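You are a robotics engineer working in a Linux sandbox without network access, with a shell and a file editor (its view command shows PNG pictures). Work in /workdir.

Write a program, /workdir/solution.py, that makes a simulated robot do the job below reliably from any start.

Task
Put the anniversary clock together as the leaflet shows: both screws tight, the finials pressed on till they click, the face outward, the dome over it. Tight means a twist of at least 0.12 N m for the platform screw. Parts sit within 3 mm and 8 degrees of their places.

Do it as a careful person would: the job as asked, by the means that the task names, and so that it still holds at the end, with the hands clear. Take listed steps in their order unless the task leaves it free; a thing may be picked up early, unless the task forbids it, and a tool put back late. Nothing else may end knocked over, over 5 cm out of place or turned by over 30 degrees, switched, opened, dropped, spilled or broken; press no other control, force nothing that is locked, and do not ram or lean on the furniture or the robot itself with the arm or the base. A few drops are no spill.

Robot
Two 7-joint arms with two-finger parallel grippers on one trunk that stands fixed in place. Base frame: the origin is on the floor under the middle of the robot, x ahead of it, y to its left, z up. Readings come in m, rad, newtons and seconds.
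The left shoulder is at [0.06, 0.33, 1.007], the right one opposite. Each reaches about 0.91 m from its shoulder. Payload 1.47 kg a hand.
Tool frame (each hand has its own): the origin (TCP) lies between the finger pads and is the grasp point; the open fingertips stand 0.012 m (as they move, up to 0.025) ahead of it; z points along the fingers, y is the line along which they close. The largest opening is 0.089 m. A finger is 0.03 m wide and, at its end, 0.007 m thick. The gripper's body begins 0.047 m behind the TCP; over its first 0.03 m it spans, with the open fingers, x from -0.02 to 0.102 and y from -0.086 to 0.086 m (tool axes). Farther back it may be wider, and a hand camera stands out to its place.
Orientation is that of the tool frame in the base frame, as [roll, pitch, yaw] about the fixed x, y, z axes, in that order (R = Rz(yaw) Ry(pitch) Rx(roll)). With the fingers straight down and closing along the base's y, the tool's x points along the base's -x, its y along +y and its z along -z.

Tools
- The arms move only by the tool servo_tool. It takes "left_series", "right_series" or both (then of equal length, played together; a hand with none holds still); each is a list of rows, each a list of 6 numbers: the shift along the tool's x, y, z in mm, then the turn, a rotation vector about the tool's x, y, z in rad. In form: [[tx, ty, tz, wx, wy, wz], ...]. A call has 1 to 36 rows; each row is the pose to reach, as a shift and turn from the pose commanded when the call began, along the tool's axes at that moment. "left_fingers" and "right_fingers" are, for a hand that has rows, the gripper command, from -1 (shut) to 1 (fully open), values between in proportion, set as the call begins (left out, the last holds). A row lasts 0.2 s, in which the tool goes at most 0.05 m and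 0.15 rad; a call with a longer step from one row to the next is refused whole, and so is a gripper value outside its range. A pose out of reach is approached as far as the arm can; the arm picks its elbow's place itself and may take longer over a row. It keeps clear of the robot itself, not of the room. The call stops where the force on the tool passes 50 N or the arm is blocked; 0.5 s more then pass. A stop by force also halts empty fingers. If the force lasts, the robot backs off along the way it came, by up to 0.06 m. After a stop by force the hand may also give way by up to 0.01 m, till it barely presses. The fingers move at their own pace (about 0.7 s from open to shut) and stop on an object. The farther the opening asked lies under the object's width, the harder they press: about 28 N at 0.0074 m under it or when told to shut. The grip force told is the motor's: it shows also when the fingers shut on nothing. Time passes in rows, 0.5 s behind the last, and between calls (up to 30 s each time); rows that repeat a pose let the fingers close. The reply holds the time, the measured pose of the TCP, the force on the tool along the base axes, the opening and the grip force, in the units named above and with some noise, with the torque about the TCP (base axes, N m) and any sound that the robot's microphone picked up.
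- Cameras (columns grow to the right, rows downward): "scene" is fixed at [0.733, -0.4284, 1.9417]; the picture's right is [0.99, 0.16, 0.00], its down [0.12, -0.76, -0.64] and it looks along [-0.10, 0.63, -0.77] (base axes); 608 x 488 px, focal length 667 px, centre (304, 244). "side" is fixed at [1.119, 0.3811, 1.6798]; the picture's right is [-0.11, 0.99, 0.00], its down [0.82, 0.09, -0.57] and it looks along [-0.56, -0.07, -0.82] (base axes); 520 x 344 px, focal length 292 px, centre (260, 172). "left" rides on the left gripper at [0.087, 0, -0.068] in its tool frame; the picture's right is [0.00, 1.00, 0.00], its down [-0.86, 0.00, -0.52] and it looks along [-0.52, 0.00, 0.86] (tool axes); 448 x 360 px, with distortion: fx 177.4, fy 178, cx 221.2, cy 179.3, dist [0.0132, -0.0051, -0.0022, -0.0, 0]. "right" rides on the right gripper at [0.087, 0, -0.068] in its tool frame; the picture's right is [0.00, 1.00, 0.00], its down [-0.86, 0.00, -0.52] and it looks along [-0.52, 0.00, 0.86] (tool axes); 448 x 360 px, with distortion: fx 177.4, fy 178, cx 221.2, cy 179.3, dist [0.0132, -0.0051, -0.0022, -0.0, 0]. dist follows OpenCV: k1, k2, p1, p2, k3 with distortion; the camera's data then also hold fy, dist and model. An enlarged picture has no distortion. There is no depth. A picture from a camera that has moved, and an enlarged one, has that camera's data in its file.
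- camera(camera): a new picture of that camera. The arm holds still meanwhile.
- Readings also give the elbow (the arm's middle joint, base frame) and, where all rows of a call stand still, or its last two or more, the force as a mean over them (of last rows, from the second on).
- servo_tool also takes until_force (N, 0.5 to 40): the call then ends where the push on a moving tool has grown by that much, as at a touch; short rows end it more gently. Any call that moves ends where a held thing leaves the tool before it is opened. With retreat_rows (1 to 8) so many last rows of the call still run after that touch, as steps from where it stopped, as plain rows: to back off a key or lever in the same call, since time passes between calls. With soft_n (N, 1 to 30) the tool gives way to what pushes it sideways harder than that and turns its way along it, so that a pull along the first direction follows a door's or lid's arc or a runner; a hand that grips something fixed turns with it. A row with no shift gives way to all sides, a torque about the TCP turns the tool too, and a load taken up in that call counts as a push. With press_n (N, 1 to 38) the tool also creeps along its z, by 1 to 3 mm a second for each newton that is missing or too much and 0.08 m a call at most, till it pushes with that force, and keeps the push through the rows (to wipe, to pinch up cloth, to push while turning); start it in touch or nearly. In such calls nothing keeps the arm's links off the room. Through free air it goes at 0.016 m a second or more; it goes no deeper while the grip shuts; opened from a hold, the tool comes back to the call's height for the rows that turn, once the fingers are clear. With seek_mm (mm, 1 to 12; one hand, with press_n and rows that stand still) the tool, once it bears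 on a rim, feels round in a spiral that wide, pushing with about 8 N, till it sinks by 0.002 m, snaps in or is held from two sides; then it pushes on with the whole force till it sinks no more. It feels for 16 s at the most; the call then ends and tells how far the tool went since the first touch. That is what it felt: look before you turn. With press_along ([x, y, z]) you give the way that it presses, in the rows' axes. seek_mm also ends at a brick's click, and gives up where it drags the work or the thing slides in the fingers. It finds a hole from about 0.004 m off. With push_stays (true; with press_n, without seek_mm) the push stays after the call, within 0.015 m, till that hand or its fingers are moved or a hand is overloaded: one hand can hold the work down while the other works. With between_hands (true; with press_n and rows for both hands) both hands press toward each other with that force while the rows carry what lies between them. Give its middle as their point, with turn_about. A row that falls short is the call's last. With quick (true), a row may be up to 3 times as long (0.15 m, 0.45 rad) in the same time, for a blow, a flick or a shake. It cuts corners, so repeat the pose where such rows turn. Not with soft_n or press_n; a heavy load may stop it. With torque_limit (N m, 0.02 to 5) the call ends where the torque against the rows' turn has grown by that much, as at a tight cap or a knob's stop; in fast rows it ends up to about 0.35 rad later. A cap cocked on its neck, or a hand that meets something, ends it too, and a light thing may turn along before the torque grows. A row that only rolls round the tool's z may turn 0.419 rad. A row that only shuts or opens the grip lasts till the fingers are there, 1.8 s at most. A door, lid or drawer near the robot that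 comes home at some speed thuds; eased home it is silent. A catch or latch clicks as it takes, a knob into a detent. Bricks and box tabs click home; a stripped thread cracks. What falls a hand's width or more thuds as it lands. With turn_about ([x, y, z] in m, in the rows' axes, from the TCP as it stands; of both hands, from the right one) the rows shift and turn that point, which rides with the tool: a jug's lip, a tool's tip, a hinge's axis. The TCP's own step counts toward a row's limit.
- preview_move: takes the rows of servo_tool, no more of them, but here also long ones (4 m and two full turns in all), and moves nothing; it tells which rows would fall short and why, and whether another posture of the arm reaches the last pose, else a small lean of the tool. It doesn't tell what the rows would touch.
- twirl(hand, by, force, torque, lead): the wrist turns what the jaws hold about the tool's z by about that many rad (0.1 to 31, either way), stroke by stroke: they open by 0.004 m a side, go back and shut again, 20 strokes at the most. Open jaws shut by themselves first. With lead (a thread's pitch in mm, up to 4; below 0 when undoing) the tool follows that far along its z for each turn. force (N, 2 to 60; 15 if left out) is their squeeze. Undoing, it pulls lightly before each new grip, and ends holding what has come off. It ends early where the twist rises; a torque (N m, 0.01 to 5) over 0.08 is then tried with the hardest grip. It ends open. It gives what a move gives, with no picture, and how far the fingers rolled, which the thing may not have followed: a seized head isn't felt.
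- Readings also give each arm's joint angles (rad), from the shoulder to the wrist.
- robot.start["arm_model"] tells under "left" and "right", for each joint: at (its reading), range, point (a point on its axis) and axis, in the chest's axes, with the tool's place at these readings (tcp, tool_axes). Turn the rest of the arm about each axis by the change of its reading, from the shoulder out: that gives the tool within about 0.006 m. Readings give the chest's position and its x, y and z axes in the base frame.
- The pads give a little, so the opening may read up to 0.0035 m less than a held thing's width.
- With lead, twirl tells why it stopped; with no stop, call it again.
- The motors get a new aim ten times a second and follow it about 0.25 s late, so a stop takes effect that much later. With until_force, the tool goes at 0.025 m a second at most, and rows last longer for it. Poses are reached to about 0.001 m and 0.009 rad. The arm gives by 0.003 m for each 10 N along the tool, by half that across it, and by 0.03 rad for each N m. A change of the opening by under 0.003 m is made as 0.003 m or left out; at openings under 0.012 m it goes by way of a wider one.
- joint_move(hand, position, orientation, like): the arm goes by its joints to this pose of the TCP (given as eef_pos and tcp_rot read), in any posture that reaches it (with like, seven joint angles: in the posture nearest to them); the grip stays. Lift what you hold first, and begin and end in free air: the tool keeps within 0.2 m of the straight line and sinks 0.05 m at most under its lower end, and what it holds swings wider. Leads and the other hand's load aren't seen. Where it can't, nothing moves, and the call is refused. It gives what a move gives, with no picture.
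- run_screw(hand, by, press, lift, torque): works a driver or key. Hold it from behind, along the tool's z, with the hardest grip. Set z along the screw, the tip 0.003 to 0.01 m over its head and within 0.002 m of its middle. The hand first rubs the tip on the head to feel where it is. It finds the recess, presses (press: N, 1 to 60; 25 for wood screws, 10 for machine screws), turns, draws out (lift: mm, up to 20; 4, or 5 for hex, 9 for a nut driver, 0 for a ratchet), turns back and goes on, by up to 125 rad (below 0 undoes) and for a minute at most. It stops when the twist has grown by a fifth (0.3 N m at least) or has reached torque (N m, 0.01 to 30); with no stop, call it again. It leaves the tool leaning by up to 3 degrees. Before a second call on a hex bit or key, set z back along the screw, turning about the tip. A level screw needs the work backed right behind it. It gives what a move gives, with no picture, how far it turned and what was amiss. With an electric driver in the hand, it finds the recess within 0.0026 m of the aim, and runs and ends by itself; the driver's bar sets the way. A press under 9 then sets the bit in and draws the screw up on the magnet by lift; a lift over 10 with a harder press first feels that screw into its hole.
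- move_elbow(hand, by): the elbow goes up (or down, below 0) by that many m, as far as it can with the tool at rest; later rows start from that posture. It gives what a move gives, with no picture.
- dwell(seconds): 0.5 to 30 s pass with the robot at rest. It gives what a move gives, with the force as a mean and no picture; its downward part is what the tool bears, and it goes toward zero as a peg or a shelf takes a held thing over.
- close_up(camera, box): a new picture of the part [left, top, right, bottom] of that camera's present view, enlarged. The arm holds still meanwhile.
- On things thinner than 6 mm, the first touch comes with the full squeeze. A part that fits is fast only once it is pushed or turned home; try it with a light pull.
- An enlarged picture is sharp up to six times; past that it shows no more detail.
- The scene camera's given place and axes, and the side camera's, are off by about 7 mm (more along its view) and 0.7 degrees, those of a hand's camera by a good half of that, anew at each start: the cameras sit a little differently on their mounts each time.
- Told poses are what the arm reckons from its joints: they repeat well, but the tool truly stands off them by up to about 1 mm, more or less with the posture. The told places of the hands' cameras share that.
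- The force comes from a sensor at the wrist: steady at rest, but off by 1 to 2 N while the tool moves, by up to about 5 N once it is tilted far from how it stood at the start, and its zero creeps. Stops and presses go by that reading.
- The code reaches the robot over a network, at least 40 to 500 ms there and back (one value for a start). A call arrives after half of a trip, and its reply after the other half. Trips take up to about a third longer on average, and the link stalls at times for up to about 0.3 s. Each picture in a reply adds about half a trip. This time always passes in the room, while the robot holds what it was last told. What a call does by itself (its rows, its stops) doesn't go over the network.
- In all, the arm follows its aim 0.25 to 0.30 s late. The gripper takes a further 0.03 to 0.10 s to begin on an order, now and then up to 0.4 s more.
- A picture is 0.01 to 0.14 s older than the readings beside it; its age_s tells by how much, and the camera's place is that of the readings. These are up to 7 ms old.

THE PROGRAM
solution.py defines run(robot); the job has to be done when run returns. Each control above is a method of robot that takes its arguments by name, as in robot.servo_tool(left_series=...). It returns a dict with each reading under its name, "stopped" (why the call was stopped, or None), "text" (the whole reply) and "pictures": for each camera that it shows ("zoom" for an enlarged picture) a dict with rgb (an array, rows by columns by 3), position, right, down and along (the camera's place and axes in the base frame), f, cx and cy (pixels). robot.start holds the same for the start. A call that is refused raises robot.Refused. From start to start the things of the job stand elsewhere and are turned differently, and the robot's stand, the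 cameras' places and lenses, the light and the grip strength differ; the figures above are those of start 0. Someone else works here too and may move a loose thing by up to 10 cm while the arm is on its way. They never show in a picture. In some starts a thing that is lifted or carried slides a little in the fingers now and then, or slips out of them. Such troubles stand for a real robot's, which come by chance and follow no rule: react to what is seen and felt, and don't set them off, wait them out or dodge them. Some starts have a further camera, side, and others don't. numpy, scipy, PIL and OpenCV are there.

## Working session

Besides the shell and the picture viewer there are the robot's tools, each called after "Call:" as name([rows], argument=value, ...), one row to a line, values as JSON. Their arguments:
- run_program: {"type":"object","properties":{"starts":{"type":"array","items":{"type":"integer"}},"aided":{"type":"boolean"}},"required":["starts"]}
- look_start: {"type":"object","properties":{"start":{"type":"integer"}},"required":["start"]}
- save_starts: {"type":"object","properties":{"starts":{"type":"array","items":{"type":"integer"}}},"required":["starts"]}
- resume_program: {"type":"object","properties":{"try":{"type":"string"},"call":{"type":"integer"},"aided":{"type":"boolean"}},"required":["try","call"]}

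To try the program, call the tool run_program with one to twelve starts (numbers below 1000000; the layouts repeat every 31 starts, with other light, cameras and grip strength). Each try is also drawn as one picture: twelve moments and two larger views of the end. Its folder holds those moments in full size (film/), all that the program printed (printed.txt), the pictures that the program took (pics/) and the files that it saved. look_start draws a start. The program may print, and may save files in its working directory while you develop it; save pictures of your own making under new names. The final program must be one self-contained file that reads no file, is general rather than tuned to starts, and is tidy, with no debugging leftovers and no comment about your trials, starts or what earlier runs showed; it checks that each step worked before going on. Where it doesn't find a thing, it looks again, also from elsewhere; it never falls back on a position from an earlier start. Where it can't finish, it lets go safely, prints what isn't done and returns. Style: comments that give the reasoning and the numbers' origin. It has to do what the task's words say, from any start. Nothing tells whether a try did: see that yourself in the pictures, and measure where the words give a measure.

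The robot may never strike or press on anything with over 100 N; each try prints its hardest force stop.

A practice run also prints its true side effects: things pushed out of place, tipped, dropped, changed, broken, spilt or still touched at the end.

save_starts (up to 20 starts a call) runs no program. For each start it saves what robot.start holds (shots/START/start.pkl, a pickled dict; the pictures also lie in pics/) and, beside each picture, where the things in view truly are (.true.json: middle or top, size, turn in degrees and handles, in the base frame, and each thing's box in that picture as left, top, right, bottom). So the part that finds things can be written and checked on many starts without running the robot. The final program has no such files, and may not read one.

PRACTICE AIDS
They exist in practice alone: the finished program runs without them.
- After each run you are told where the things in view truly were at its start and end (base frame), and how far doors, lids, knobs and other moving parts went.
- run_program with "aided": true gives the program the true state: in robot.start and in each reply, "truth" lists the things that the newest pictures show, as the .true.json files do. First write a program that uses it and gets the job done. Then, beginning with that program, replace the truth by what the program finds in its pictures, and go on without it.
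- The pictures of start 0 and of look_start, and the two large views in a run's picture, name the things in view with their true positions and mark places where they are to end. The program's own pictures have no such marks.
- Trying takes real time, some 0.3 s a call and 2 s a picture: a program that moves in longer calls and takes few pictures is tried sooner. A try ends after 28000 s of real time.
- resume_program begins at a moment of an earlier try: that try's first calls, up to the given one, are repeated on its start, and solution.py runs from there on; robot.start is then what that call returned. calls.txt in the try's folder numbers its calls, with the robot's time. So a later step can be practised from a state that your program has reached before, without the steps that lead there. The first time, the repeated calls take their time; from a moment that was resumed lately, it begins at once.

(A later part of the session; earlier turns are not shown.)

View /tmp/a.png

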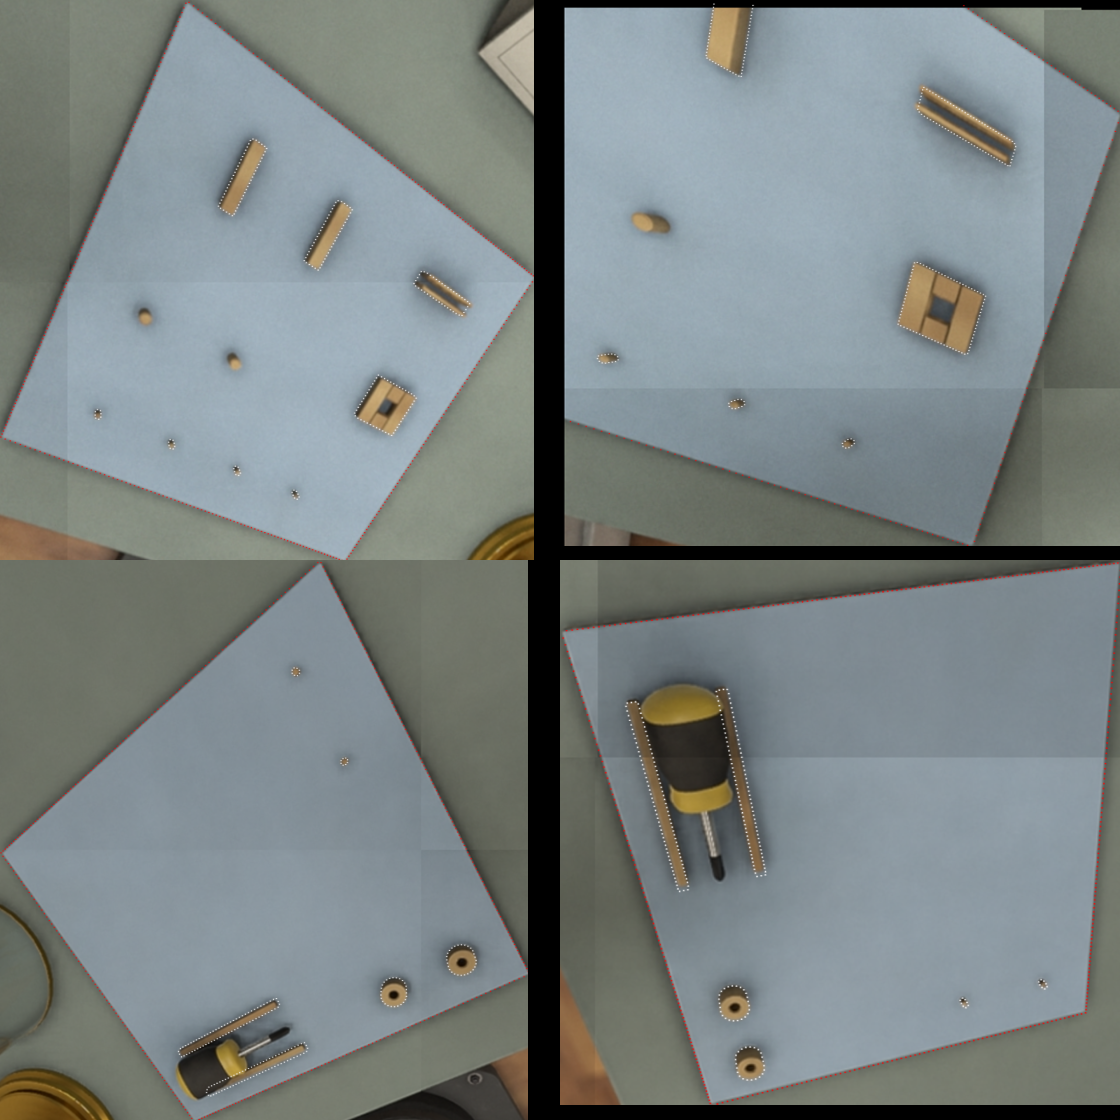

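```bash
cd /workdir; wc -l src/*.py; cat src/c_models.py
```

```text
   100 src/a_geom.py
    87 src/b_solid.py
   196 src/c_models.py
   246 src/d_vision.py
   229 src/e_arm.py
   452 src/f_world.py
   288 src/g_find.py
   563 src/h_hands.py
   720 src/i_job.py
  2881 total
# ---------------------------------------------------------------- the kit, measured in the hand cameras' pictures
# Millimetres. A part's origin is the middle of its underside, and its z is up in the finished clock.

SIDES = (-1, 1)
ROD, ROD_TOP, PLINTH, LEDGE = 42.0, 95.4, 25.5, 16.3
ARM_PIN, ARM_TOP = 15.9, 9.7
PILLAR_HEIGHT, PLATFORM_THICK, CASE_TOP, SHANK = 65.8, 4.2, 36.0, 4.4
BOARD_THICK = 8 * MM

DISC = Solid([turned([(70.8, 0), (70.8, 6), (66.8, 10)], sides=96), turned([(66.8, 8), (66.8, LEDGE)], sides=64),
              turned([(58.7, LEDGE), (58.7, 23), (56.2, PLINTH)], sides=64), block(15, 15, (PLINTH, 32.5))])
RODS = Solid([piece for s in SIDES for piece in (
    turned([(4, PLINTH), (4, ROD_TOP)], STEEL, (s * ROD, 0)), mouth((s * ROD, 0), ROD_TOP, 2.65))])
BASE = Solid(DISC.pieces + RODS.pieces, spacing=3 * MM)

ROD_END = Solid([turned([(4, SHANK - 0.2), (4, SHANK - 0.1)], STEEL), mouth((0, 0), SHANK - 0.1, 2.65)])

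PENDULUM = Solid([
    block(4.9, 4.9, (0, 7.3)), *[block(27.2, 2.75, (7.3, ARM_TOP), yaw=s * np.pi / 4) for s in SIDES],
    turned([(2.95, ARM_TOP), (2.95, 34)]), turned([(2.95, 34), (6.45, 37), (6.45, 52.8), (1.5, 58)]),
    turned([(1.5, 58), (1.5, 62.5)]),
    *[pin((x * ARM_PIN, y * ARM_PIN), ARM_TOP, 23, 1.9) for x in SIDES for y in SIDES]])

WEIGHT = Solid([turned([(5, 0), (7.6, 2.8), (8, 5.5), (8, 10.3), (7.6, 13), (5, 15.8)]),
                mouth((0, 0), 0.9, 2.6), mouth((0, 0), 14.9, 2.6)])

PILLAR = Solid([
    turned([(6.9, 6), (6.9, PILLAR_HEIGHT - 6)]), turned([(7.9, 0), (7.9, 4), (6.4, 6.5)]),
    turned([(7.9, PILLAR_HEIGHT), (7.9, PILLAR_HEIGHT - 4), (6.4, PILLAR_HEIGHT - 6.5)]),
    mouth((0, 0), 0, 4.6), mouth((0, 0), PILLAR_HEIGHT, 4.6)])

PLATE = Solid([block(52, 14, (0, PLATFORM_THICK)),
               *[turned([(4.6, -0.04), (4.6, PLATFORM_THICK + 0.04)], HEAD, (s * ROD, 0), 16) for s in SIDES]])
PLATE_PINS = Solid([pin((s * 12, 0), PLATFORM_THICK, 12.5) for s in SIDES])
PLATFORM = Solid(PLATE.pieces + PLATE_PINS.pieces)

SCREW = Solid([
    turned([(1.9, 0), (2.35, 0.6), (2.35, SHANK)], HEAD), turned([(6.15, SHANK), (6.15, 5.1)], STEEL),
    turned([(4.5, 5.1), (4.5, 7.2), (3.75, 8.4)], HEAD), mouth((0, 0), 8.4, 2.85)], spacing=1.5 * MM)

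# The channel for the face runs along the movement's -y side, between two stops and behind two lips.
MOVEMENT = Solid([
    block(24, 11, (0, CASE_TOP)), block(28.4, (-18, -11), (0, 3)),
    *[block((s * 21, s * 28.4), (-18, -15), (0, 21.3)) for s in SIDES],
    *[block((s * 25.6, s * 28.4), (-15, -11), (0, 21.3)) for s in SIDES],
    *[pin((s * 17, 2), CASE_TOP, 42.5) for s in SIDES]])

FINIAL_PIN = Solid([pin((0, 0), 0, 6.5)])
FINIAL = Solid([turned([(5.85, 0), (5.85, 16.1), (2.5, 19.1)]), turned([(2.5, 19.1), (4.1, 22.5), (0.7, 31)])])

# The dial is on the face's -y side.
FACE = Solid([
    Piece([(s * x, y, z) for s in SIDES for y in (-1.5, 1.5)
           for x, z in [(23.3, 0), (24.8, 1.5), (24.8, 48.9), (13, 55.4), (0.1, 57.4)]], BRASS),
    Piece([(22 * np.cos(a), y, 27 + 22 * np.sin(a)) for a in np.arange(32) * np.pi / 16 for y in (-1.6, -1.4)], DIAL)])

KNOB = Solid([turned([(9.5, 193.6), (11, 192), (11, 180), (7, 175.3)]), turned([(7, 175.3), (14.5, 171.5), (14.5, 170)])])
DOME = Solid(
    [*KNOB.pieces,
     *[Piece([(r * np.cos(t), r * np.sin(t), z) for t in (a, a + np.pi / 16) for r in (62.5, 63.7) for z in (0, 5.4)],
             BRASS) for a in np.arange(32) * np.pi / 16]],
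    [turned([(63.5, 0), (63.5, 130), (57, 147), (42, 161), (22, 169), (8, 171)], OTHER)], 4 * MM)


def handle(profile, stuff):
    """A piece of the screwdriver's handle, whose section is a rounded oblong."""
    a = np.arange(32) * np.pi / 16
    ring = np.c_[np.cos(a), np.sin(a)]
    ring *= [0.92, 1] / (np.abs(ring) ** 2.8).sum(1, keepdims=True) ** (1 / 2.8)
    return Piece([(r * x, r * y, z) for r, z in profile for x, y in ring], stuff)


# Its origin is its point. The shaft mirrors its surroundings and has no edges to trust; the yellow counts as brass.
WING = [(0.95, 0), (2.6, 2.1), (2.9, 4.3), (2.9, 16)]
HANDLE = Solid([
    turned([(3, 17), (3, 44)], OTHER), handle([(12, 44), (14.4, 48.5), (13.2, 55)], BRASS),
    handle([(13.2, 55), (15.9, 64), (17.3, 86.5)], BLACK), handle([(17.3, 86.5), (13.1, 92), (5, 95)], BRASS)])
SCREWDRIVER = Solid([turned(WING, BLACK), *HANDLE.pieces])
# Between the pads its spin is known, for the wings stand square to the handle's flats.
BLADE = Solid([turned([(0.6, 0), (1.3, 4), (2.85, 14), (2.85, 16)], BLACK), turned([(2.95, 16), (2.95, 17)], STEEL),
               *[Piece(apply(turn(z=spin), [(s * r, t * 0.3, z) for r, z in WING for s in SIDES for t in SIDES]), BLACK)
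                 for spin in (0, np.pi / 2)]])


def board(fixtures):
    """A blue board, with its origin in the middle of its top; x runs to the right as the robot sees it."""
    solid = Solid([block(135, 130, (-8, -0.1), OTHER), block(135, 130, (-0.1, 0), BLUE), *fixtures])
    # Its flat top counts as ground; only the rim and the fixtures are obstacles.
    top = skin(solid.pieces[1], 2 * MM)
    solid.cloud = np.vstack([top[(np.abs(top[:, :2]) > [0.133, 0.128]).any(1)], Solid(fixtures).cloud])
    return solid


LEFT_BOARD = board([
    *[turned([(1.8, 0), (1.8, 8)], WOOD, (x, -90), 8) for x in (-90, -40, 10, 60)],
    *[block((x - 4, x + 4), (55, 95), (0, 9.5), WOOD) for x in (-75, -15)],
    block((68.5, 101.5), 16.5, (0, 7), WOOD), block((55, 95), (80, 90), (0, 9), WOOD)])

RIGHT_BOARD = board([
    *[turned([(1.8, 0), (1.8, 6)], WOOD, (100, y), 8) for y in (40, 95)],
    *[turned([(8, 0), (8, 12.4)], WOOD, (x, -100)) for x in (60, 105)],
    *[block((-104, -14), (y - 2.5, y + 2.5), (0, 7), WOOD) for y in (-70, -110)]])

# An A3 sheet that leans back on its easel; the origin is the middle of its lower edge.
LEAFLET = Solid(
    [Piece([(x, y, z) for x in (-210, 210) for y, z in ((0, 0), (1, 0), (149, 257), (150, 257))], DIAL),
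     Piece([(x, y, z) for x in (-210, 210) for y, z in ((8, 0), (190, 0), (152, 250))], OTHER)], spacing=8 * MM)


# ---------------------------------------------------------------- the hand

CAMERA_MOUNT = frame([0.0865, 0, -0.0676], [-0.517, 0, 0.856], [0, 1, 0])
FULL_OPENING = 0.089
FINGER_HALF, FINGER_CORNER = 15.7, 3.5
FINGER_END = 4.5 * MM    # from a pad's face to the middle of its finger's flat end


def fingertip(opening):
    """How far the tips stand ahead of the TCP: 12 mm when open, and they swing on links of 55 mm."""
    return 0.012 + np.sqrt(0.055 ** 2 - (opening / 2 - 0.009) ** 2) - 0.042


def finger_plate(half, y, z, corner):
    arc = np.linspace(0, np.pi / 2, 4)
    rim = [(half - corner + corner * np.cos(a), z[1] - corner + corner * np.sin(a)) for a in arc] + [(half, z[0])]
    return Piece([(s * x, side, height) for s in SIDES for x, height in rim for side in y], BLACK)


@functools.lru_cache(maxsize=64)
def _fingers(tenths):
    h, tip = tenths / 20, fingertip(tenths * 1e-4) / MM
    return Solid([piece for s in SIDES for piece in (
        finger_plate(14.7, (s * h, s * (h + 2.1)), (tip - 38, tip - 1.4), 3),
        finger_plate(FINGER_HALF, (s * (h + 2.1), s * (h + 7)), (tip - 38, tip), 4),
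        finger_plate(7.8, (s * (h + 7), s * (h + 13.9)), (tip - 50, tip - 8.7), 5),
        block(14, (s * (h + 1), s * (h + 22)), (tip - 62, tip - 32), OTHER))] + [block(32, 54, (-100, -47), OTHER)])


def fingers(opening):
    """The fingers as they show in a picture (pad, plate, boss and joint), and the body behind them."""
    return _fingers(round(opening * 1e4))


def hand_boxes(opening, gap=None):
    """Low and high corners of boxes round the hand's +y half; the fingers come first.

    With gap, the fingers' boxes cover all openings from that one up.
    """
    h, tip = opening / 2 / MM, fingertip(opening if gap is None else gap) / MM
    inner = h if gap is None else gap / 2 / MM
    return np.array([
        [(-FINGER_HALF, inner, tip - 41), (FINGER_HALF, h + 7, tip)],
        [(-8, inner, tip - 41), (8, h + 14, tip - 8.7)],
        [(-15, inner, tip - 70), (15, h + 20, tip - 39)],
        [(-14, h + 20, tip - 75), (14, h + 36, tip - 50)],
        [(-9, h + 36, -100), (9, h + 53, tip - 60)],
        [(-28, -54, -100), (34, 54, -47)],          # body
        [(-42, -54, -290), (42, 54, -100)],         # body and wrist
        [(-59, -19, -125), (-28, 19, -80)],         # connector
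        [(66, -26, -78), (105, 26, -55)],           # camera
        [(66, -26, -102), (118, 26, -72)],
        [(34, -14, -130), (90, 14, -85)]]) * MM     # its bracket


# What one hand has to leave to the other; the robot stops by itself before their bodies meet.
HAND = Solid([block(16, 60, (-47, 25)), block((-75, 135), 105, (-150, -40)), block(75, 75, (-320, -150))], spacing=15 * MM)


def box_gaps(points, T, boxes, rounded=0):
    """The least distance of the points from each box and its mirror image in y; the boxes' frame has the pose T.

    The first so many boxes have a finger's round corners.
    """
    own = np.float32(T[:3, :3].T) @ np.float32(points.T) - np.float32(T[:3, 3] @ T[:3, :3])[:, None]
    own[1] = np.abs(own[1])
    low, high = np.float32(boxes.transpose(1, 2, 0)[..., None])
    own = own[:, ((own > low.min(1) - 0.025) & (own < high.max(1) + 0.025)).all(0)]
    over = np.maximum(low - own[:, None], own[:, None] - high)
    if rounded:
        r = FINGER_CORNER * MM
        x, z = over[0, :rounded] + r, over[2, :rounded] + r
        over[0, :rounded] = np.hypot(np.maximum(x, 0), np.maximum(z, 0)) + np.minimum(np.maximum(x, z), 0) - r
        over[2, :rounded] = -1
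    return (np.sqrt((np.maximum(over, 0) ** 2).sum(0)) + np.minimum(over.max(0), 0)).min(1, initial=0.025)


def hand_corners(boxes):
    """The points of the hand that could touch a flat top first."""
    (_, inner, _), (half, outer, tip) = boxes[0]
    r = FINGER_CORNER * MM
    tips = [(s * (half - r + r * np.cos(a)), y, tip - r + r * np.sin(a))
            for s in SIDES for y in (inner, outer) for a in np.linspace(0, np.pi / 2, 5)]
    points = np.vstack([tips] + [list(itertools.product(*box.T)) for box in boxes[1:]])
    return np.vstack([points, points * [1, -1, 1]])
```

```bash
cd /workdir; cat src/f_world.py
```

```text
# ---------------------------------------------------------------- kinds of part, and how each can be held

def spins(n):
    return np.array([turn(z=2 * np.pi * k / n) for k in range(n)])


class Grip:
    """The tool's pose in a part's frame when the pads, this far apart, hold it at this point."""

    def __init__(self, pose, point, width, cost, rough=False):
        self.pose, self.point, self.width, self.cost = pose, point, width, cost
        self.rough = rough    # the part may turn anyhow as the fingers close
        self.axial, self.camera_high = pose[2, 2] < -0.999, pose[2, 0] > -0.72


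class Hold:
    """A place to pinch (mm): its height and x in the part, azimuths of the closing line, width between the pads.

    depths: how far the fingertips may pass that place, the best first; leans: the angles (degrees)
    that the fingers may make with the part's axis; offsets: how far the place may lie off the pads' middle.
    """

    axes = np.eye(4)

    def __init__(self, height, azimuths, width, depths, leans=range(0, 91, 15), cost=0.0, offsets=(0, 6, 10), x=0):
        self.point, self.azimuths, self.width, self.depths = np.array([x, 0, height]) * MM, azimuths, width, depths
        self.leans, self.cost, self.offsets = leans, cost, offsets

    def grips(self, solid):
        point, width = self.point, self.width * MM
        boxes = hand_boxes(width)
        for bearing, lean, offset, depth in itertools.product(
                self.azimuths, {s * a for a in self.leans for s in SIDES},
                {s * x for x in self.offsets for s in SIDES}, self.depths):
            pose = (shift(*point) @ self.axes @ turn(z=np.radians(bearing - 90)) @ turn(y=np.pi + np.radians(lean))
                    @ shift(-offset * MM, 0, depth * MM - fingertip(width)))
            gaps = box_gaps(solid.cloud, pose, boxes, 1)
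            if gaps[:3].min() > -0.4 * MM and gaps[3:].min() > 4 * MM:
                yield Grip(pose, point, width, self.cost + abs(lean) / 90 + (offset / 16) ** 2
                           + 0.25 * self.depths.index(depth))


class EndHold(Hold):
    """By both ends: the only hold on a round part that lies crosswise so far away that the hand must lean out to it."""

    axes = frame([0, 0, 0], [1, 0, 0], [0, 1, 0])

    def __init__(self, length):
        super().__init__(length / 2, (90, 270), length, (4.5, 3.2), (0,), 1.5, (0, 8, 11.5))


class Kind:
    """symmetry: the turns that leave the part looking the same.

    rests: the ways it can lie on a flat top, the handiest first: each as the tilt of its axis and
    the azimuth, in its own frame, of the side that is then uppermost (degrees).
    """

    def __init__(self, name, solid, symmetry, rests, holds):
        self.name, self.solid, self.symmetry, self.holds = name, solid, symmetry, holds
        self.count = {"weight": 4, "pillar": 2, "screw": 2, "finial": 2}.get(name, 1)
        self.round, self.rests = len(symmetry) > 4, [self.resting(*rest) for rest in rests]

    def resting(self, tilt, side=0):
        """The pose in which it lies like that at height zero, with its middle over the origin."""
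        T = turn(y=-np.radians(tilt)) @ turn(z=-np.radians(side))
        return shift(*-apply(T, self.solid.middle)[:2], -apply(T, self.solid.points)[:, 2].min()) @ T

    def nearest_rest(self, pose):
        """Number of the rest that a pose is most like."""
        ups = (pose @ self.symmetry)[:, 2, :3]
        return int(np.argmax([(ups @ rest[2, :3]).max() for rest in self.rests]))

    def grips(self):
        return [grip for hold in self.holds for grip in hold.grips(self.solid)]


def with_ends_swapped(turns, height):
    return np.concatenate([turns, turns @ shift(z=height * MM) @ turn(y=np.pi)])


ROUND = spins(24)
KINDS = {kind.name: kind for kind in [
    Kind("base", BASE, spins(2), [(0,)], []),
    Kind("pendulum", PENDULUM, spins(4), [(0,), (23,), (109,)], [
        Hold(45, (0, 22.5, 45, 67.5), 12.9, (7,), range(0, 76, 15), offsets=(0, 8))]),
    Kind("weight", WEIGHT, with_ends_swapped(spins(48), 15.8), [(0,), (90,)], [
        Hold(7.9, (90,), 16, (5.5, 4), (0, 8, 15, 30, 45, 60, 75, 90), offsets=(0, 9, 11.5)), EndHold(15.8)]),
    Kind("pillar", PILLAR, with_ends_swapped(ROUND, PILLAR_HEIGHT), [(0,), (90,)], [
        Hold(PILLAR_HEIGHT - 2, (90,), 15.2, (16,), (0,), offsets=(0,)),
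        Hold(38, (90,), 13.8, (5,), (60, 75, 90), 0.3, (0,)),
        Hold(38, (90,), 15.2, (5,), (15, 30, 45), 0.5, (0, 8)), EndHold(PILLAR_HEIGHT)]),
    Kind("platform", PLATFORM, spins(2), [(0,), (90, 90), (146, 90)], [
        Hold(2.1, (90,), 28, (6, 3, 1.3), (0, 10, 20, 30, 45), offsets=(0, 11)),
        # Flat on the ground, leaning fingers have only their round corners for it: 0.7 mm over its underside.
        *[Hold(2.1, (90,), 28, (3.5 - 2.1 / np.cos(np.radians(lean)),), (lean,), 1 + x / 10, (12.2,), x)
          for lean in (20, 30, 40, 50) for x in (0, 10, 22)],
        Hold(9, range(0, 180, 20), 3.6, (3.2,), (30, 45, 55), 6.0, (12.2,), 12)]),
    Kind("screw", SCREW, ROUND, [(0,), (46,), (180,)], [
        # By the flange, for the pads would climb over the head. They end 1.4 mm short of the fingertips.
        Hold(4.7, (90,), 12.3, (3.1,), (0,), offsets=(0, 6, 11.5)),
        Hold(4.7, (90,), 12.3, (3.5,), range(10, 91, 10), 1.5, (0, 11.5)),
        Hold(4.7, (90,), 12.3, (2.8,), (135, 150, 180), 1.5, (0, 11.5))]),
    Kind("movement", MOVEMENT, spins(1), [(0,), (90, 270), (90, 0), (90, 180), (101, 90)], [
        Hold(26, (90, 270), 22, (10, 5), range(0, 91, 15), offsets=(0, 8)),
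        Hold(30, (0, 180), 48, (6,), range(0, 91, 15), 0.6, (0, 8))]),
    Kind("finial", FINIAL, ROUND, [(0,), (90,)], [
        Hold(10, (90,), 11.7, (6.5, 4), range(0, 151, 15), offsets=(0, 7, 11.5)), EndHold(31)]),
    Kind("face", FACE, spins(1), [(90, 270), (90, 90)], [
        Hold(42, (0, 180), 49.6, (7, 4), (0, 15, 30, 45), offsets=(0, 9)),
        Hold(40, (0, 180), 49.6, (1,), (45, 60, 75, 90), 1.0, (0, 11.5))]),
    Kind("screwdriver", SCREWDRIVER, ROUND, [(83,)], [
        Hold(76, (90,), 34.6, (6, 3.5, 1), (25, 35, 45, 55, 65, 75, 83), offsets=(0, 6))]),
    Kind("dome", DOME, ROUND, [(0,)], [Hold(186, (90,), 22, (8, 5), range(0, 61, 15))])]}


# The screwdriver turns best held from behind, but lies too low to be taken so. One hand takes it by the neck,
# with its camera toward the tip, and leaves the other one the rest of the handle. A lean of 10 degrees adds reach.
BY_NECK = [g for g in Hold(44, (90,), 28.8, (6, 3), (75, 83, 90), offsets=(0,)).grips(SCREWDRIVER) if g.pose[2, 0] < 0]
FROM_BEHIND = list(Hold(80, (90,), 34.6, (13,), (0, 10), offsets=(0,)).grips(SCREWDRIVER))

# Nor can one hand turn over a screw that stands on its head. It takes the shank with the fingers' round corners,
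# 0.8 mm short of the flange; that leaves room for the other hand's fingers, if they close crosswise to these.
BY_SHANK = list(Hold(0.1, (90,), 4.7, (FINGER_CORNER,), (125, 135, 145), offsets=(FINGER_HALF - FINGER_CORNER,)).grips(SCREW))
BY_FLANGE = list(Hold(4.7, (90,), 12.3, (2.8,), (0,), offsets=(0, 11)).grips(SCREW))


def rough_grips(thing, floor):
    """Pinches of a part just as it lies, from all sides and as deep as the floor allows; for when its holds are blocked."""
    points = apply(thing.pose, thing.solid.cloud)
    for yaw, lean, offset in itertools.product(ROUND, (0, 0.25, -0.25, 0.5, -0.5), (0, 7, -7, 12, -12)):
        T = shift(*thing.middle) @ yaw @ turn(y=np.pi + lean) @ shift(x=offset * MM)
        x, y, _ = apply(inv(T), points).T
        y = y[np.abs(x) < FINGER_HALF * MM]
        width = round(np.ptp(y), 3)
        T = T @ shift(0, (y.min() + y.max()) / 2, -fingertip(width))
        depth = min((apply(T, hand_corners(hand_boxes(width)))[:, 2].min() - floor - MM) / np.cos(lean), 6 * MM)
        if depth > 0 and width < 0.07:
            yield Grip(inv(thing.pose) @ T @ shift(z=depth), thing.solid.middle, width,
                       4 + abs(lean) + (offset / 16) ** 2 + 30 * width, rough=True)


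class Thing:
    def __init__(self, solid, pose, kind=None, share=1.0):
        self.solid, self.pose, self.kind = solid, pose, kind
        self.share = share  # of its outline that was borne out when it was found
        self.host = None    # what it is fitted on

    @property
    def middle(self):
        return apply(self.pose, self.solid.middle)

    @property
    def placed(self):
        return self.solid, self.pose


def part(name, pose, share=1.0):
    return Thing(KINDS[name].solid, pose, KINDS[name], share)


# ---------------------------------------------------------------- what stands where, and the room left for a hand

class World:
    def __init__(self, table):
        self.table, self.boards, self.scenery, self.parts = table, [], [], []
        self.top = None     # outline of the table's top
        self.unseen = 0.0   # up to this height (base frame) there may be things not yet found

    def doubt(self):
        """Till the next survey, ways lead over the top of the leaflet, which is the tallest thing."""
        self.unseen = self.table + LEAFLET.high[2] + 0.02

    @property
    def centre(self):
        """Midway between the boards, with x from the left one to the right one."""
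        left, right = (b.pose[:3, 3] for b in self.boards)
        return frame((left + right) / 2, UP, right - left)

    @property
    def things(self):
        return self.boards + self.scenery + self.parts

    def ground(self, points):
        """Height of the table or board under each point."""
        points = np.asarray(points, float)
        z = np.full(points.shape[:-1], self.table)
        for b in self.boards:
            on = (np.abs(apply(inv(b.pose), points)[..., :2]) < b.solid.high[:2]).all(-1)
            z = np.where(on, self.table + BOARD_THICK, z)
        return z

    def shift_with_load(self, thing, pose):
        """Give a thing a new pose, and take along what is fitted on it."""
        for other in self.parts:
            if other.host is thing:
                self.shift_with_load(other, pose @ inv(thing.pose) @ other.pose)
        thing.pose = pose

    def near(self, point, radius, but=()):
        """(solid, pose) of the things about a point, to be drawn with one that is being fitted."""
        return [t.placed for t in self.things if t not in but and norm(t.middle - point) < radius + t.solid.radius]


class Room:
    """The world's obstacles as points: all of them near the fingers, one in 10 mm for the rest of the hand."""

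    def __init__(self, world, but=(), extra=()):
        self.world, self.to_centre, self.half_width = world, inv(world.centre), 0.61
        clouds = [apply(T, solid.cloud) for solid, T in [t.placed for t in world.things if t not in but] + list(extra)]
        self.fine = np.vstack(clouds + [np.zeros((1, 3))])
        self.coarse = np.asfortranarray(thinned(self.fine, 0.01), np.float32)
        self.tree, self.coarse_tree = (cKDTree(points, balanced_tree=False) for points in (self.fine, self.coarse))

    def pierced(self, tools, boxes):
        """A quick test of many poses at once: whether something lies right within the hand."""
        probes = boxes.mean(1)[:, None] + np.diff(boxes, axis=1) * np.outer([-0.5, 0, 0.5], [0, 0, 1])
        radii = np.repeat(np.diff(boxes, axis=1).min((1, 2)) / 2, 3)
        probes[..., 2] = np.clip(probes[..., 2], boxes[:, :1, 2] + radii[::3, None], boxes[:, 1:, 2] - radii[::3, None])
        probes = np.vstack([*probes, *probes * [1, -1, 1]])
        points = tools[:, None, :3, 3] + np.einsum("kij,pj->kpi", tools[:, :3, :3], probes)
        return (self.coarse_tree.query(points, distance_upper_bound=radii.max())[0] < np.tile(radii, 2)).any(1)

    def gap(self, T, boxes, corners, exact=True):
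        """Room between the hand and the things, and between the fingers and the ground.

        Only the fingers may come really close: the rest of the hand is known less well.
        """
        gaps = box_gaps(self.coarse, T, boxes) - 5 * MM
        if exact and gaps[:3].min() < 8 * MM:
            low, high = boxes[:3, 0].min(0), boxes[:3, 1].max(0)
            close = self.tree.query_ball_point(apply(T, [0, 0, (low[2] + high[2]) / 2]), np.hypot(high[1], 0.039) + 8 * MM)
            gaps[:3] = np.minimum(box_gaps(self.fine[close], T, boxes[:3], 1) - [0, 0, 1.5 * MM], 8 * MM)
        points = apply(T, corners)
        height = points[:, 2] - self.world.ground(points) - np.where(corners[:, 2] < -0.04, 6 * MM, 0)
        return min(gaps.min(), self.wall_gap(T, corners) + 0.015 * (not exact)), height.min()

    def wall_gap(self, T, corners):
        """The table fills a recess 1.3 m wide; the forearm joins the wrist sideways, and needs more room."""
        aside = np.abs(apply(self.to_centre @ T, corners)[:, 0]) + np.where(corners[:, 2] < -0.2, 0.07, 0)
        return self.half_width - aside.max()

    def load_gap(self, solid, T):
        """Room round the bounding box of a thing that is carried."""
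        box, lowest = np.array([[solid.low, solid.high]]) - solid.middle, apply(T, solid.points)
        return min(box_gaps(self.coarse, T @ shift(*solid.middle), box)[0] - 3 * MM,
                   (lowest[:, 2] - self.world.ground(lowest)).min())

    def free(self, arm, T, opening):
        """Room for the hand, its load and the forearm on the way somewhere, with the fingers at any opening up to this."""
        boxes, corners = hand_shape(round(opening, 3), round(min(opening, arm.opening), 3))
        gap = min(self.gap(T, boxes, corners, exact=False))
        if arm.held:
            gap = min(gap, self.load_gap(arm.held[0].solid, T @ arm.held[1]))
        wrist = arm.wrist(T)
        forearm = wrist + np.outer([0, 0.25, 0.5], arm.shoulder + 0.25 * UP - wrist)
        return min(gap, lengths(self.coarse[:, None] - forearm).min() - 0.06)

    def elbow_gap(self, arm, elbow):
        return min(0.55 - abs(apply(self.to_centre, elbow)[0]), elbow[0] - arm.shoulder[0] + arm.rear)

    def suits(self, arm, T):
        """Whether the arm truly reaches a pose, with room for its elbow; strain is only a quick estimate."""
        joints = arm.posture(T)
        return joints is not None and self.elbow_gap(arm, arm.chain(joints)[1][3]) > -0.01


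@functools.lru_cache(maxsize=256)
def hand_shape(opening, gap=None):
    boxes = hand_boxes(opening, gap)
    return boxes, hand_corners(boxes)


def route(arm, room, goal, opening):
    """A short way to a pose that keeps 12 mm from everything; right at a tight end less will do.

    Rows never set the elbow right again, and can leave the wrist flipped over; so the hand only goes up and
    down by rows, and crosses by the joints into a posture of our choice.
    Returns the stations up, the postures across and the stations down.
    """
    # A hand that starts far out to the side shows that there is room there.
    room.half_width -= min(room.wall_gap(arm.pose, hand_shape(round(opening, 3))[1]), 0)
    ends = (arm.pose, arm.reading("joint angles")), (goal, arm.posture(goal))
    ample, at_ends = 0.012, [room.free(arm, T, opening) - 2 * MM for T, _ in ends]

    def lifted(T, height, back):
        out = T.copy()
        out[:3, 3] += back * unit((arm.shoulder - T[:3, 3]) * [1, 1, 0])
        out[2, 3] = max(out[2, 3], height)
        return out

    def follow(end, A, B, joints):
        for share in np.linspace(0, 1, int(norm(A[:3, 3] - B[:3, 3]) / 0.015 + 1.99))[1:]:
            T = A + (B - A) * share
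            wanted = min(ample, at_ends[end] + 0.15 * norm((T - ends[end][0])[:2, 3]))
            if joints is not None:
                joints = arm.solve(T, joints) if room.free(arm, T, opening) > wanted else None
            if joints is None or not elbow_clear(joints):
                return None
            if (np.abs(joints) > np.maximum(np.abs(ends[end][1]), ELBOW_ASIDE) + 0.25)[[2, 4]].any():    # a roll runs away
                return None
        return joints

    def elbow_clear(joints):
        return room.elbow_gap(arm, arm.chain(joints)[1][3]) > min(room.elbow_gap(arm, arm.reading("elbow")), 0) - 0.02

    @functools.cache
    def leg(end, height, back):
        """From an end up to that height: straight up while the arm reaches, then back toward the shoulder."""
        T, joints = ends[end]
        top = lifted(T, height, back)
        for share in (1, 0.6, 0.3, 0) if back else (1,):
            knee = lifted(T, T[2, 3] + share * (height - T[2, 3]), 0)
            reached = follow(end, knee, top, follow(end, T, knee, joints))
            if reached is not None:
                return [B for A, B in ((T, knee), (knee, top)) if not np.allclose(A, B)], reached
        return None

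    def crossing(a, b, splits=2):
        """Postures that lead from a to b. The joints move evenly, so the tool sags on a long swing; that one is split."""
        A, B = arm.chain(a)[0], arm.chain(b)[0]
        n = int(norm(A[:3, 3] - B[:3, 3]) / 0.02 + np.abs(a - b).max() / 0.12) + 2
        for share in sorted(np.arange(1, n) / n, key=lambda share: abs(share - 0.5)):
            T = arm.chain(a + (b - a) * share)[0]
            # Well within what joint_move allows, so that it takes this plain way.
            if T[2, 3] < min(A[2, 3], B[2, 3]) - 0.03 or norm((T - A - (B - A) * share)[:3, 3]) > 0.12:
                T = arm.chain((a + b) / 2)[0]
                T[:3, 3] = (A + B)[:3, 3] / 2
                for middle in (arm.solve(T, (a + b) / 2, [0] * 6), arm.posture(T), (a + b) / 2) if splits else ():
                    first = middle is not None and crossing(a, middle, splits - 1)
                    second = first and crossing(middle, b, splits - 1)
                    if second:
                        return first + second
                return None
            if not elbow_clear(a + (b - a) * share) or room.free(arm, T, opening) < ample or T[2, 3] < lowest:
                return None
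        return [b]

    backs = 0, 0.04, 0.08, 0.14, 0.22
    for lowest in sorted({room.world.unseen, 0}, reverse=True):    # over all that may stand unseen, if the arm can
        low = max(min(T[2, 3] for T, _ in ends), lowest + 0.03)
        for _, height, back in sorted((rise + 1.2 * back, low + rise, back) for back in backs
                                      for rise in (0, 0.03, 0.06, 0.1, 0.14, 0.18, 0.23, 0.29, 0.36)):
            up, down = (next(filter(None, (leg(end, height, b) for b in backs if b >= back)), None) for end in (0, 1))
            postures = up and down and crossing(up[1], down[1])
            if postures:
                return up[0], postures, down[0][::-1][1:] + [goal] * bool(down[0])
    raise NoWay("no free way for the hand")


# ---------------------------------------------------------------- choosing a grip

OPEN_BY = 6 * MM    # round a part that is to be picked up
LET_GO_BY = 4 * MM  # from one that is set down


def backed(T, way):
    """The tool's pose that much higher, as nearly as it can go without moving along its closing line."""
    return shift(*(way * unit(UP - T[:3, 1] * T[2, 1]))) @ T


def tightness(gap, ample, least):
    return np.inf if gap < least else 2.0 * max(1 - gap / ample, 0) ** 2


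class Stances:
    """The ways for one arm to have a part at one of some poses, with each grip; coming and going straight up."""

    def __init__(self, arm, room, grips, poses, rise, spare, costs=0.0):
        self.arm, self.room, self.grips, self.poses, self.rise, self.spare = arm, room, grips, poses, rise, spare
        self.tools = poses[None] @ np.array([g.pose for g in grips])[:, None]
        lean = np.arccos(np.clip(-self.tools[..., 2, 2], -1, 1))
        roll = np.arcsin(np.minimum(np.abs(self.tools[..., 2, 1]), 1))
        self.rough = (np.maximum(arm.strain(self.tools), arm.strain(shift(z=rise) @ self.tools))
                      + 0.3 * lean + 2 * roll + np.where(roll > 0.5, np.inf, 0) + costs)
        for g in range(len(grips)):
            lowest = (self.shape(g)[1] @ self.tools[g, :, 2, :3].T).min(0) + self.tools[g, :, 2, 3]
            self.rough[g, lowest < room.world.table + 0.4 * MM] = np.inf
        self.bound, self.known = self.rough.min(1), {}

    def shape(self, g):
        return hand_shape(self.grips[g].width + self.spare, self.grips[g].width)

    def cost(self, g, k, limit=np.inf):
        shape = self.shape(g)
        gap, height = self.room.gap(self.tools[g, k], *shape)
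        cost = self.rough[g, k] + tightness(gap, 5 * MM, 0.5 * MM) + tightness(height, 2 * MM, 0.4 * MM) / 2
        for up in np.arange(0.012, self.rise + 0.011, 0.012):
            if cost < limit:
                higher = self.room.gap(backed(self.tools[g, k], up), *shape)[0]
                if higher < gap:
                    cost, gap = cost + tightness(higher, 5 * MM, 0.5 * MM), higher
        leaning = self.tools[g, k, 2, 2] > -0.95
        if cost < limit and leaning and not self.room.suits(self.arm, raised(self.tools[g, k], self.rise)):
            return np.inf
        return cost

    def best(self, g):
        """Cost and number of the best pose for this grip."""
        if g not in self.known:
            self.known[g] = self.search(g)
        return self.known[g]

    def search(self, g):
        best, order = (np.inf, None), np.argsort(self.rough[g])[:min(100, np.isfinite(self.rough[g]).sum())]
        for k in order[~self.room.pierced(self.tools[g, order], self.shape(g)[0])]:
            if self.rough[g, k] >= best[0]:
                break
            best = min(best, (self.cost(g, k, best[0]), k), key=lambda pair: pair[0])
        return best


class Strokes(Stances):
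    """Stances all round a screw, 15 degrees apart; a stroke needs so many steps of them in a row, clockwise."""

    STEPS = 7

    def search(self, g):
        costs = [self.cost(g, k) if np.isfinite(rough) else np.inf for k, rough in enumerate(self.rough[g])]
        worst = np.max([np.roll(costs, step) for step in range(self.STEPS + 1)], axis=0)
        return worst.min(), int(worst.argmin())


class Plan:
    def __init__(self, cost=np.inf, thing=None, arm=None, grip=None, poses=(None,), spare=OPEN_BY, seat=None):
        self.cost, self.thing, self.arm, self.grip, self.spare = cost, thing, arm, grip, spare
        self.poses, self.taken, self.put = poses, poses[0], poses[-1]    # the part's pose at each end
        self.seat = seat    # None if it is only set down
        self.passes_to = None   # the other hand's plan, if that one gets the part from this one


def best_plan(thing, *ends, seat=None):
    """The cheapest grip that suits these ends of a carry."""
    plan, grips = Plan(), ends[0].grips
    bounds = np.array([g.cost for g in grips]) + sum(end.bound for end in ends)
    for g in np.argsort(bounds):
        cost, poses = bounds[g], []
        for end in ends:
            if cost < plan.cost:
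                more, k = end.best(g)
                cost += more - end.bound[g]
                poses.append(None if k is None else end.poses[k])
        if cost < plan.cost:
            plan = Plan(cost, thing, ends[0].arm, grips[g], poses, ends[0].spare, seat)
    return plan


def cheapest(plans):
    return min(plans, key=lambda plan: plan.cost, default=Plan())
```

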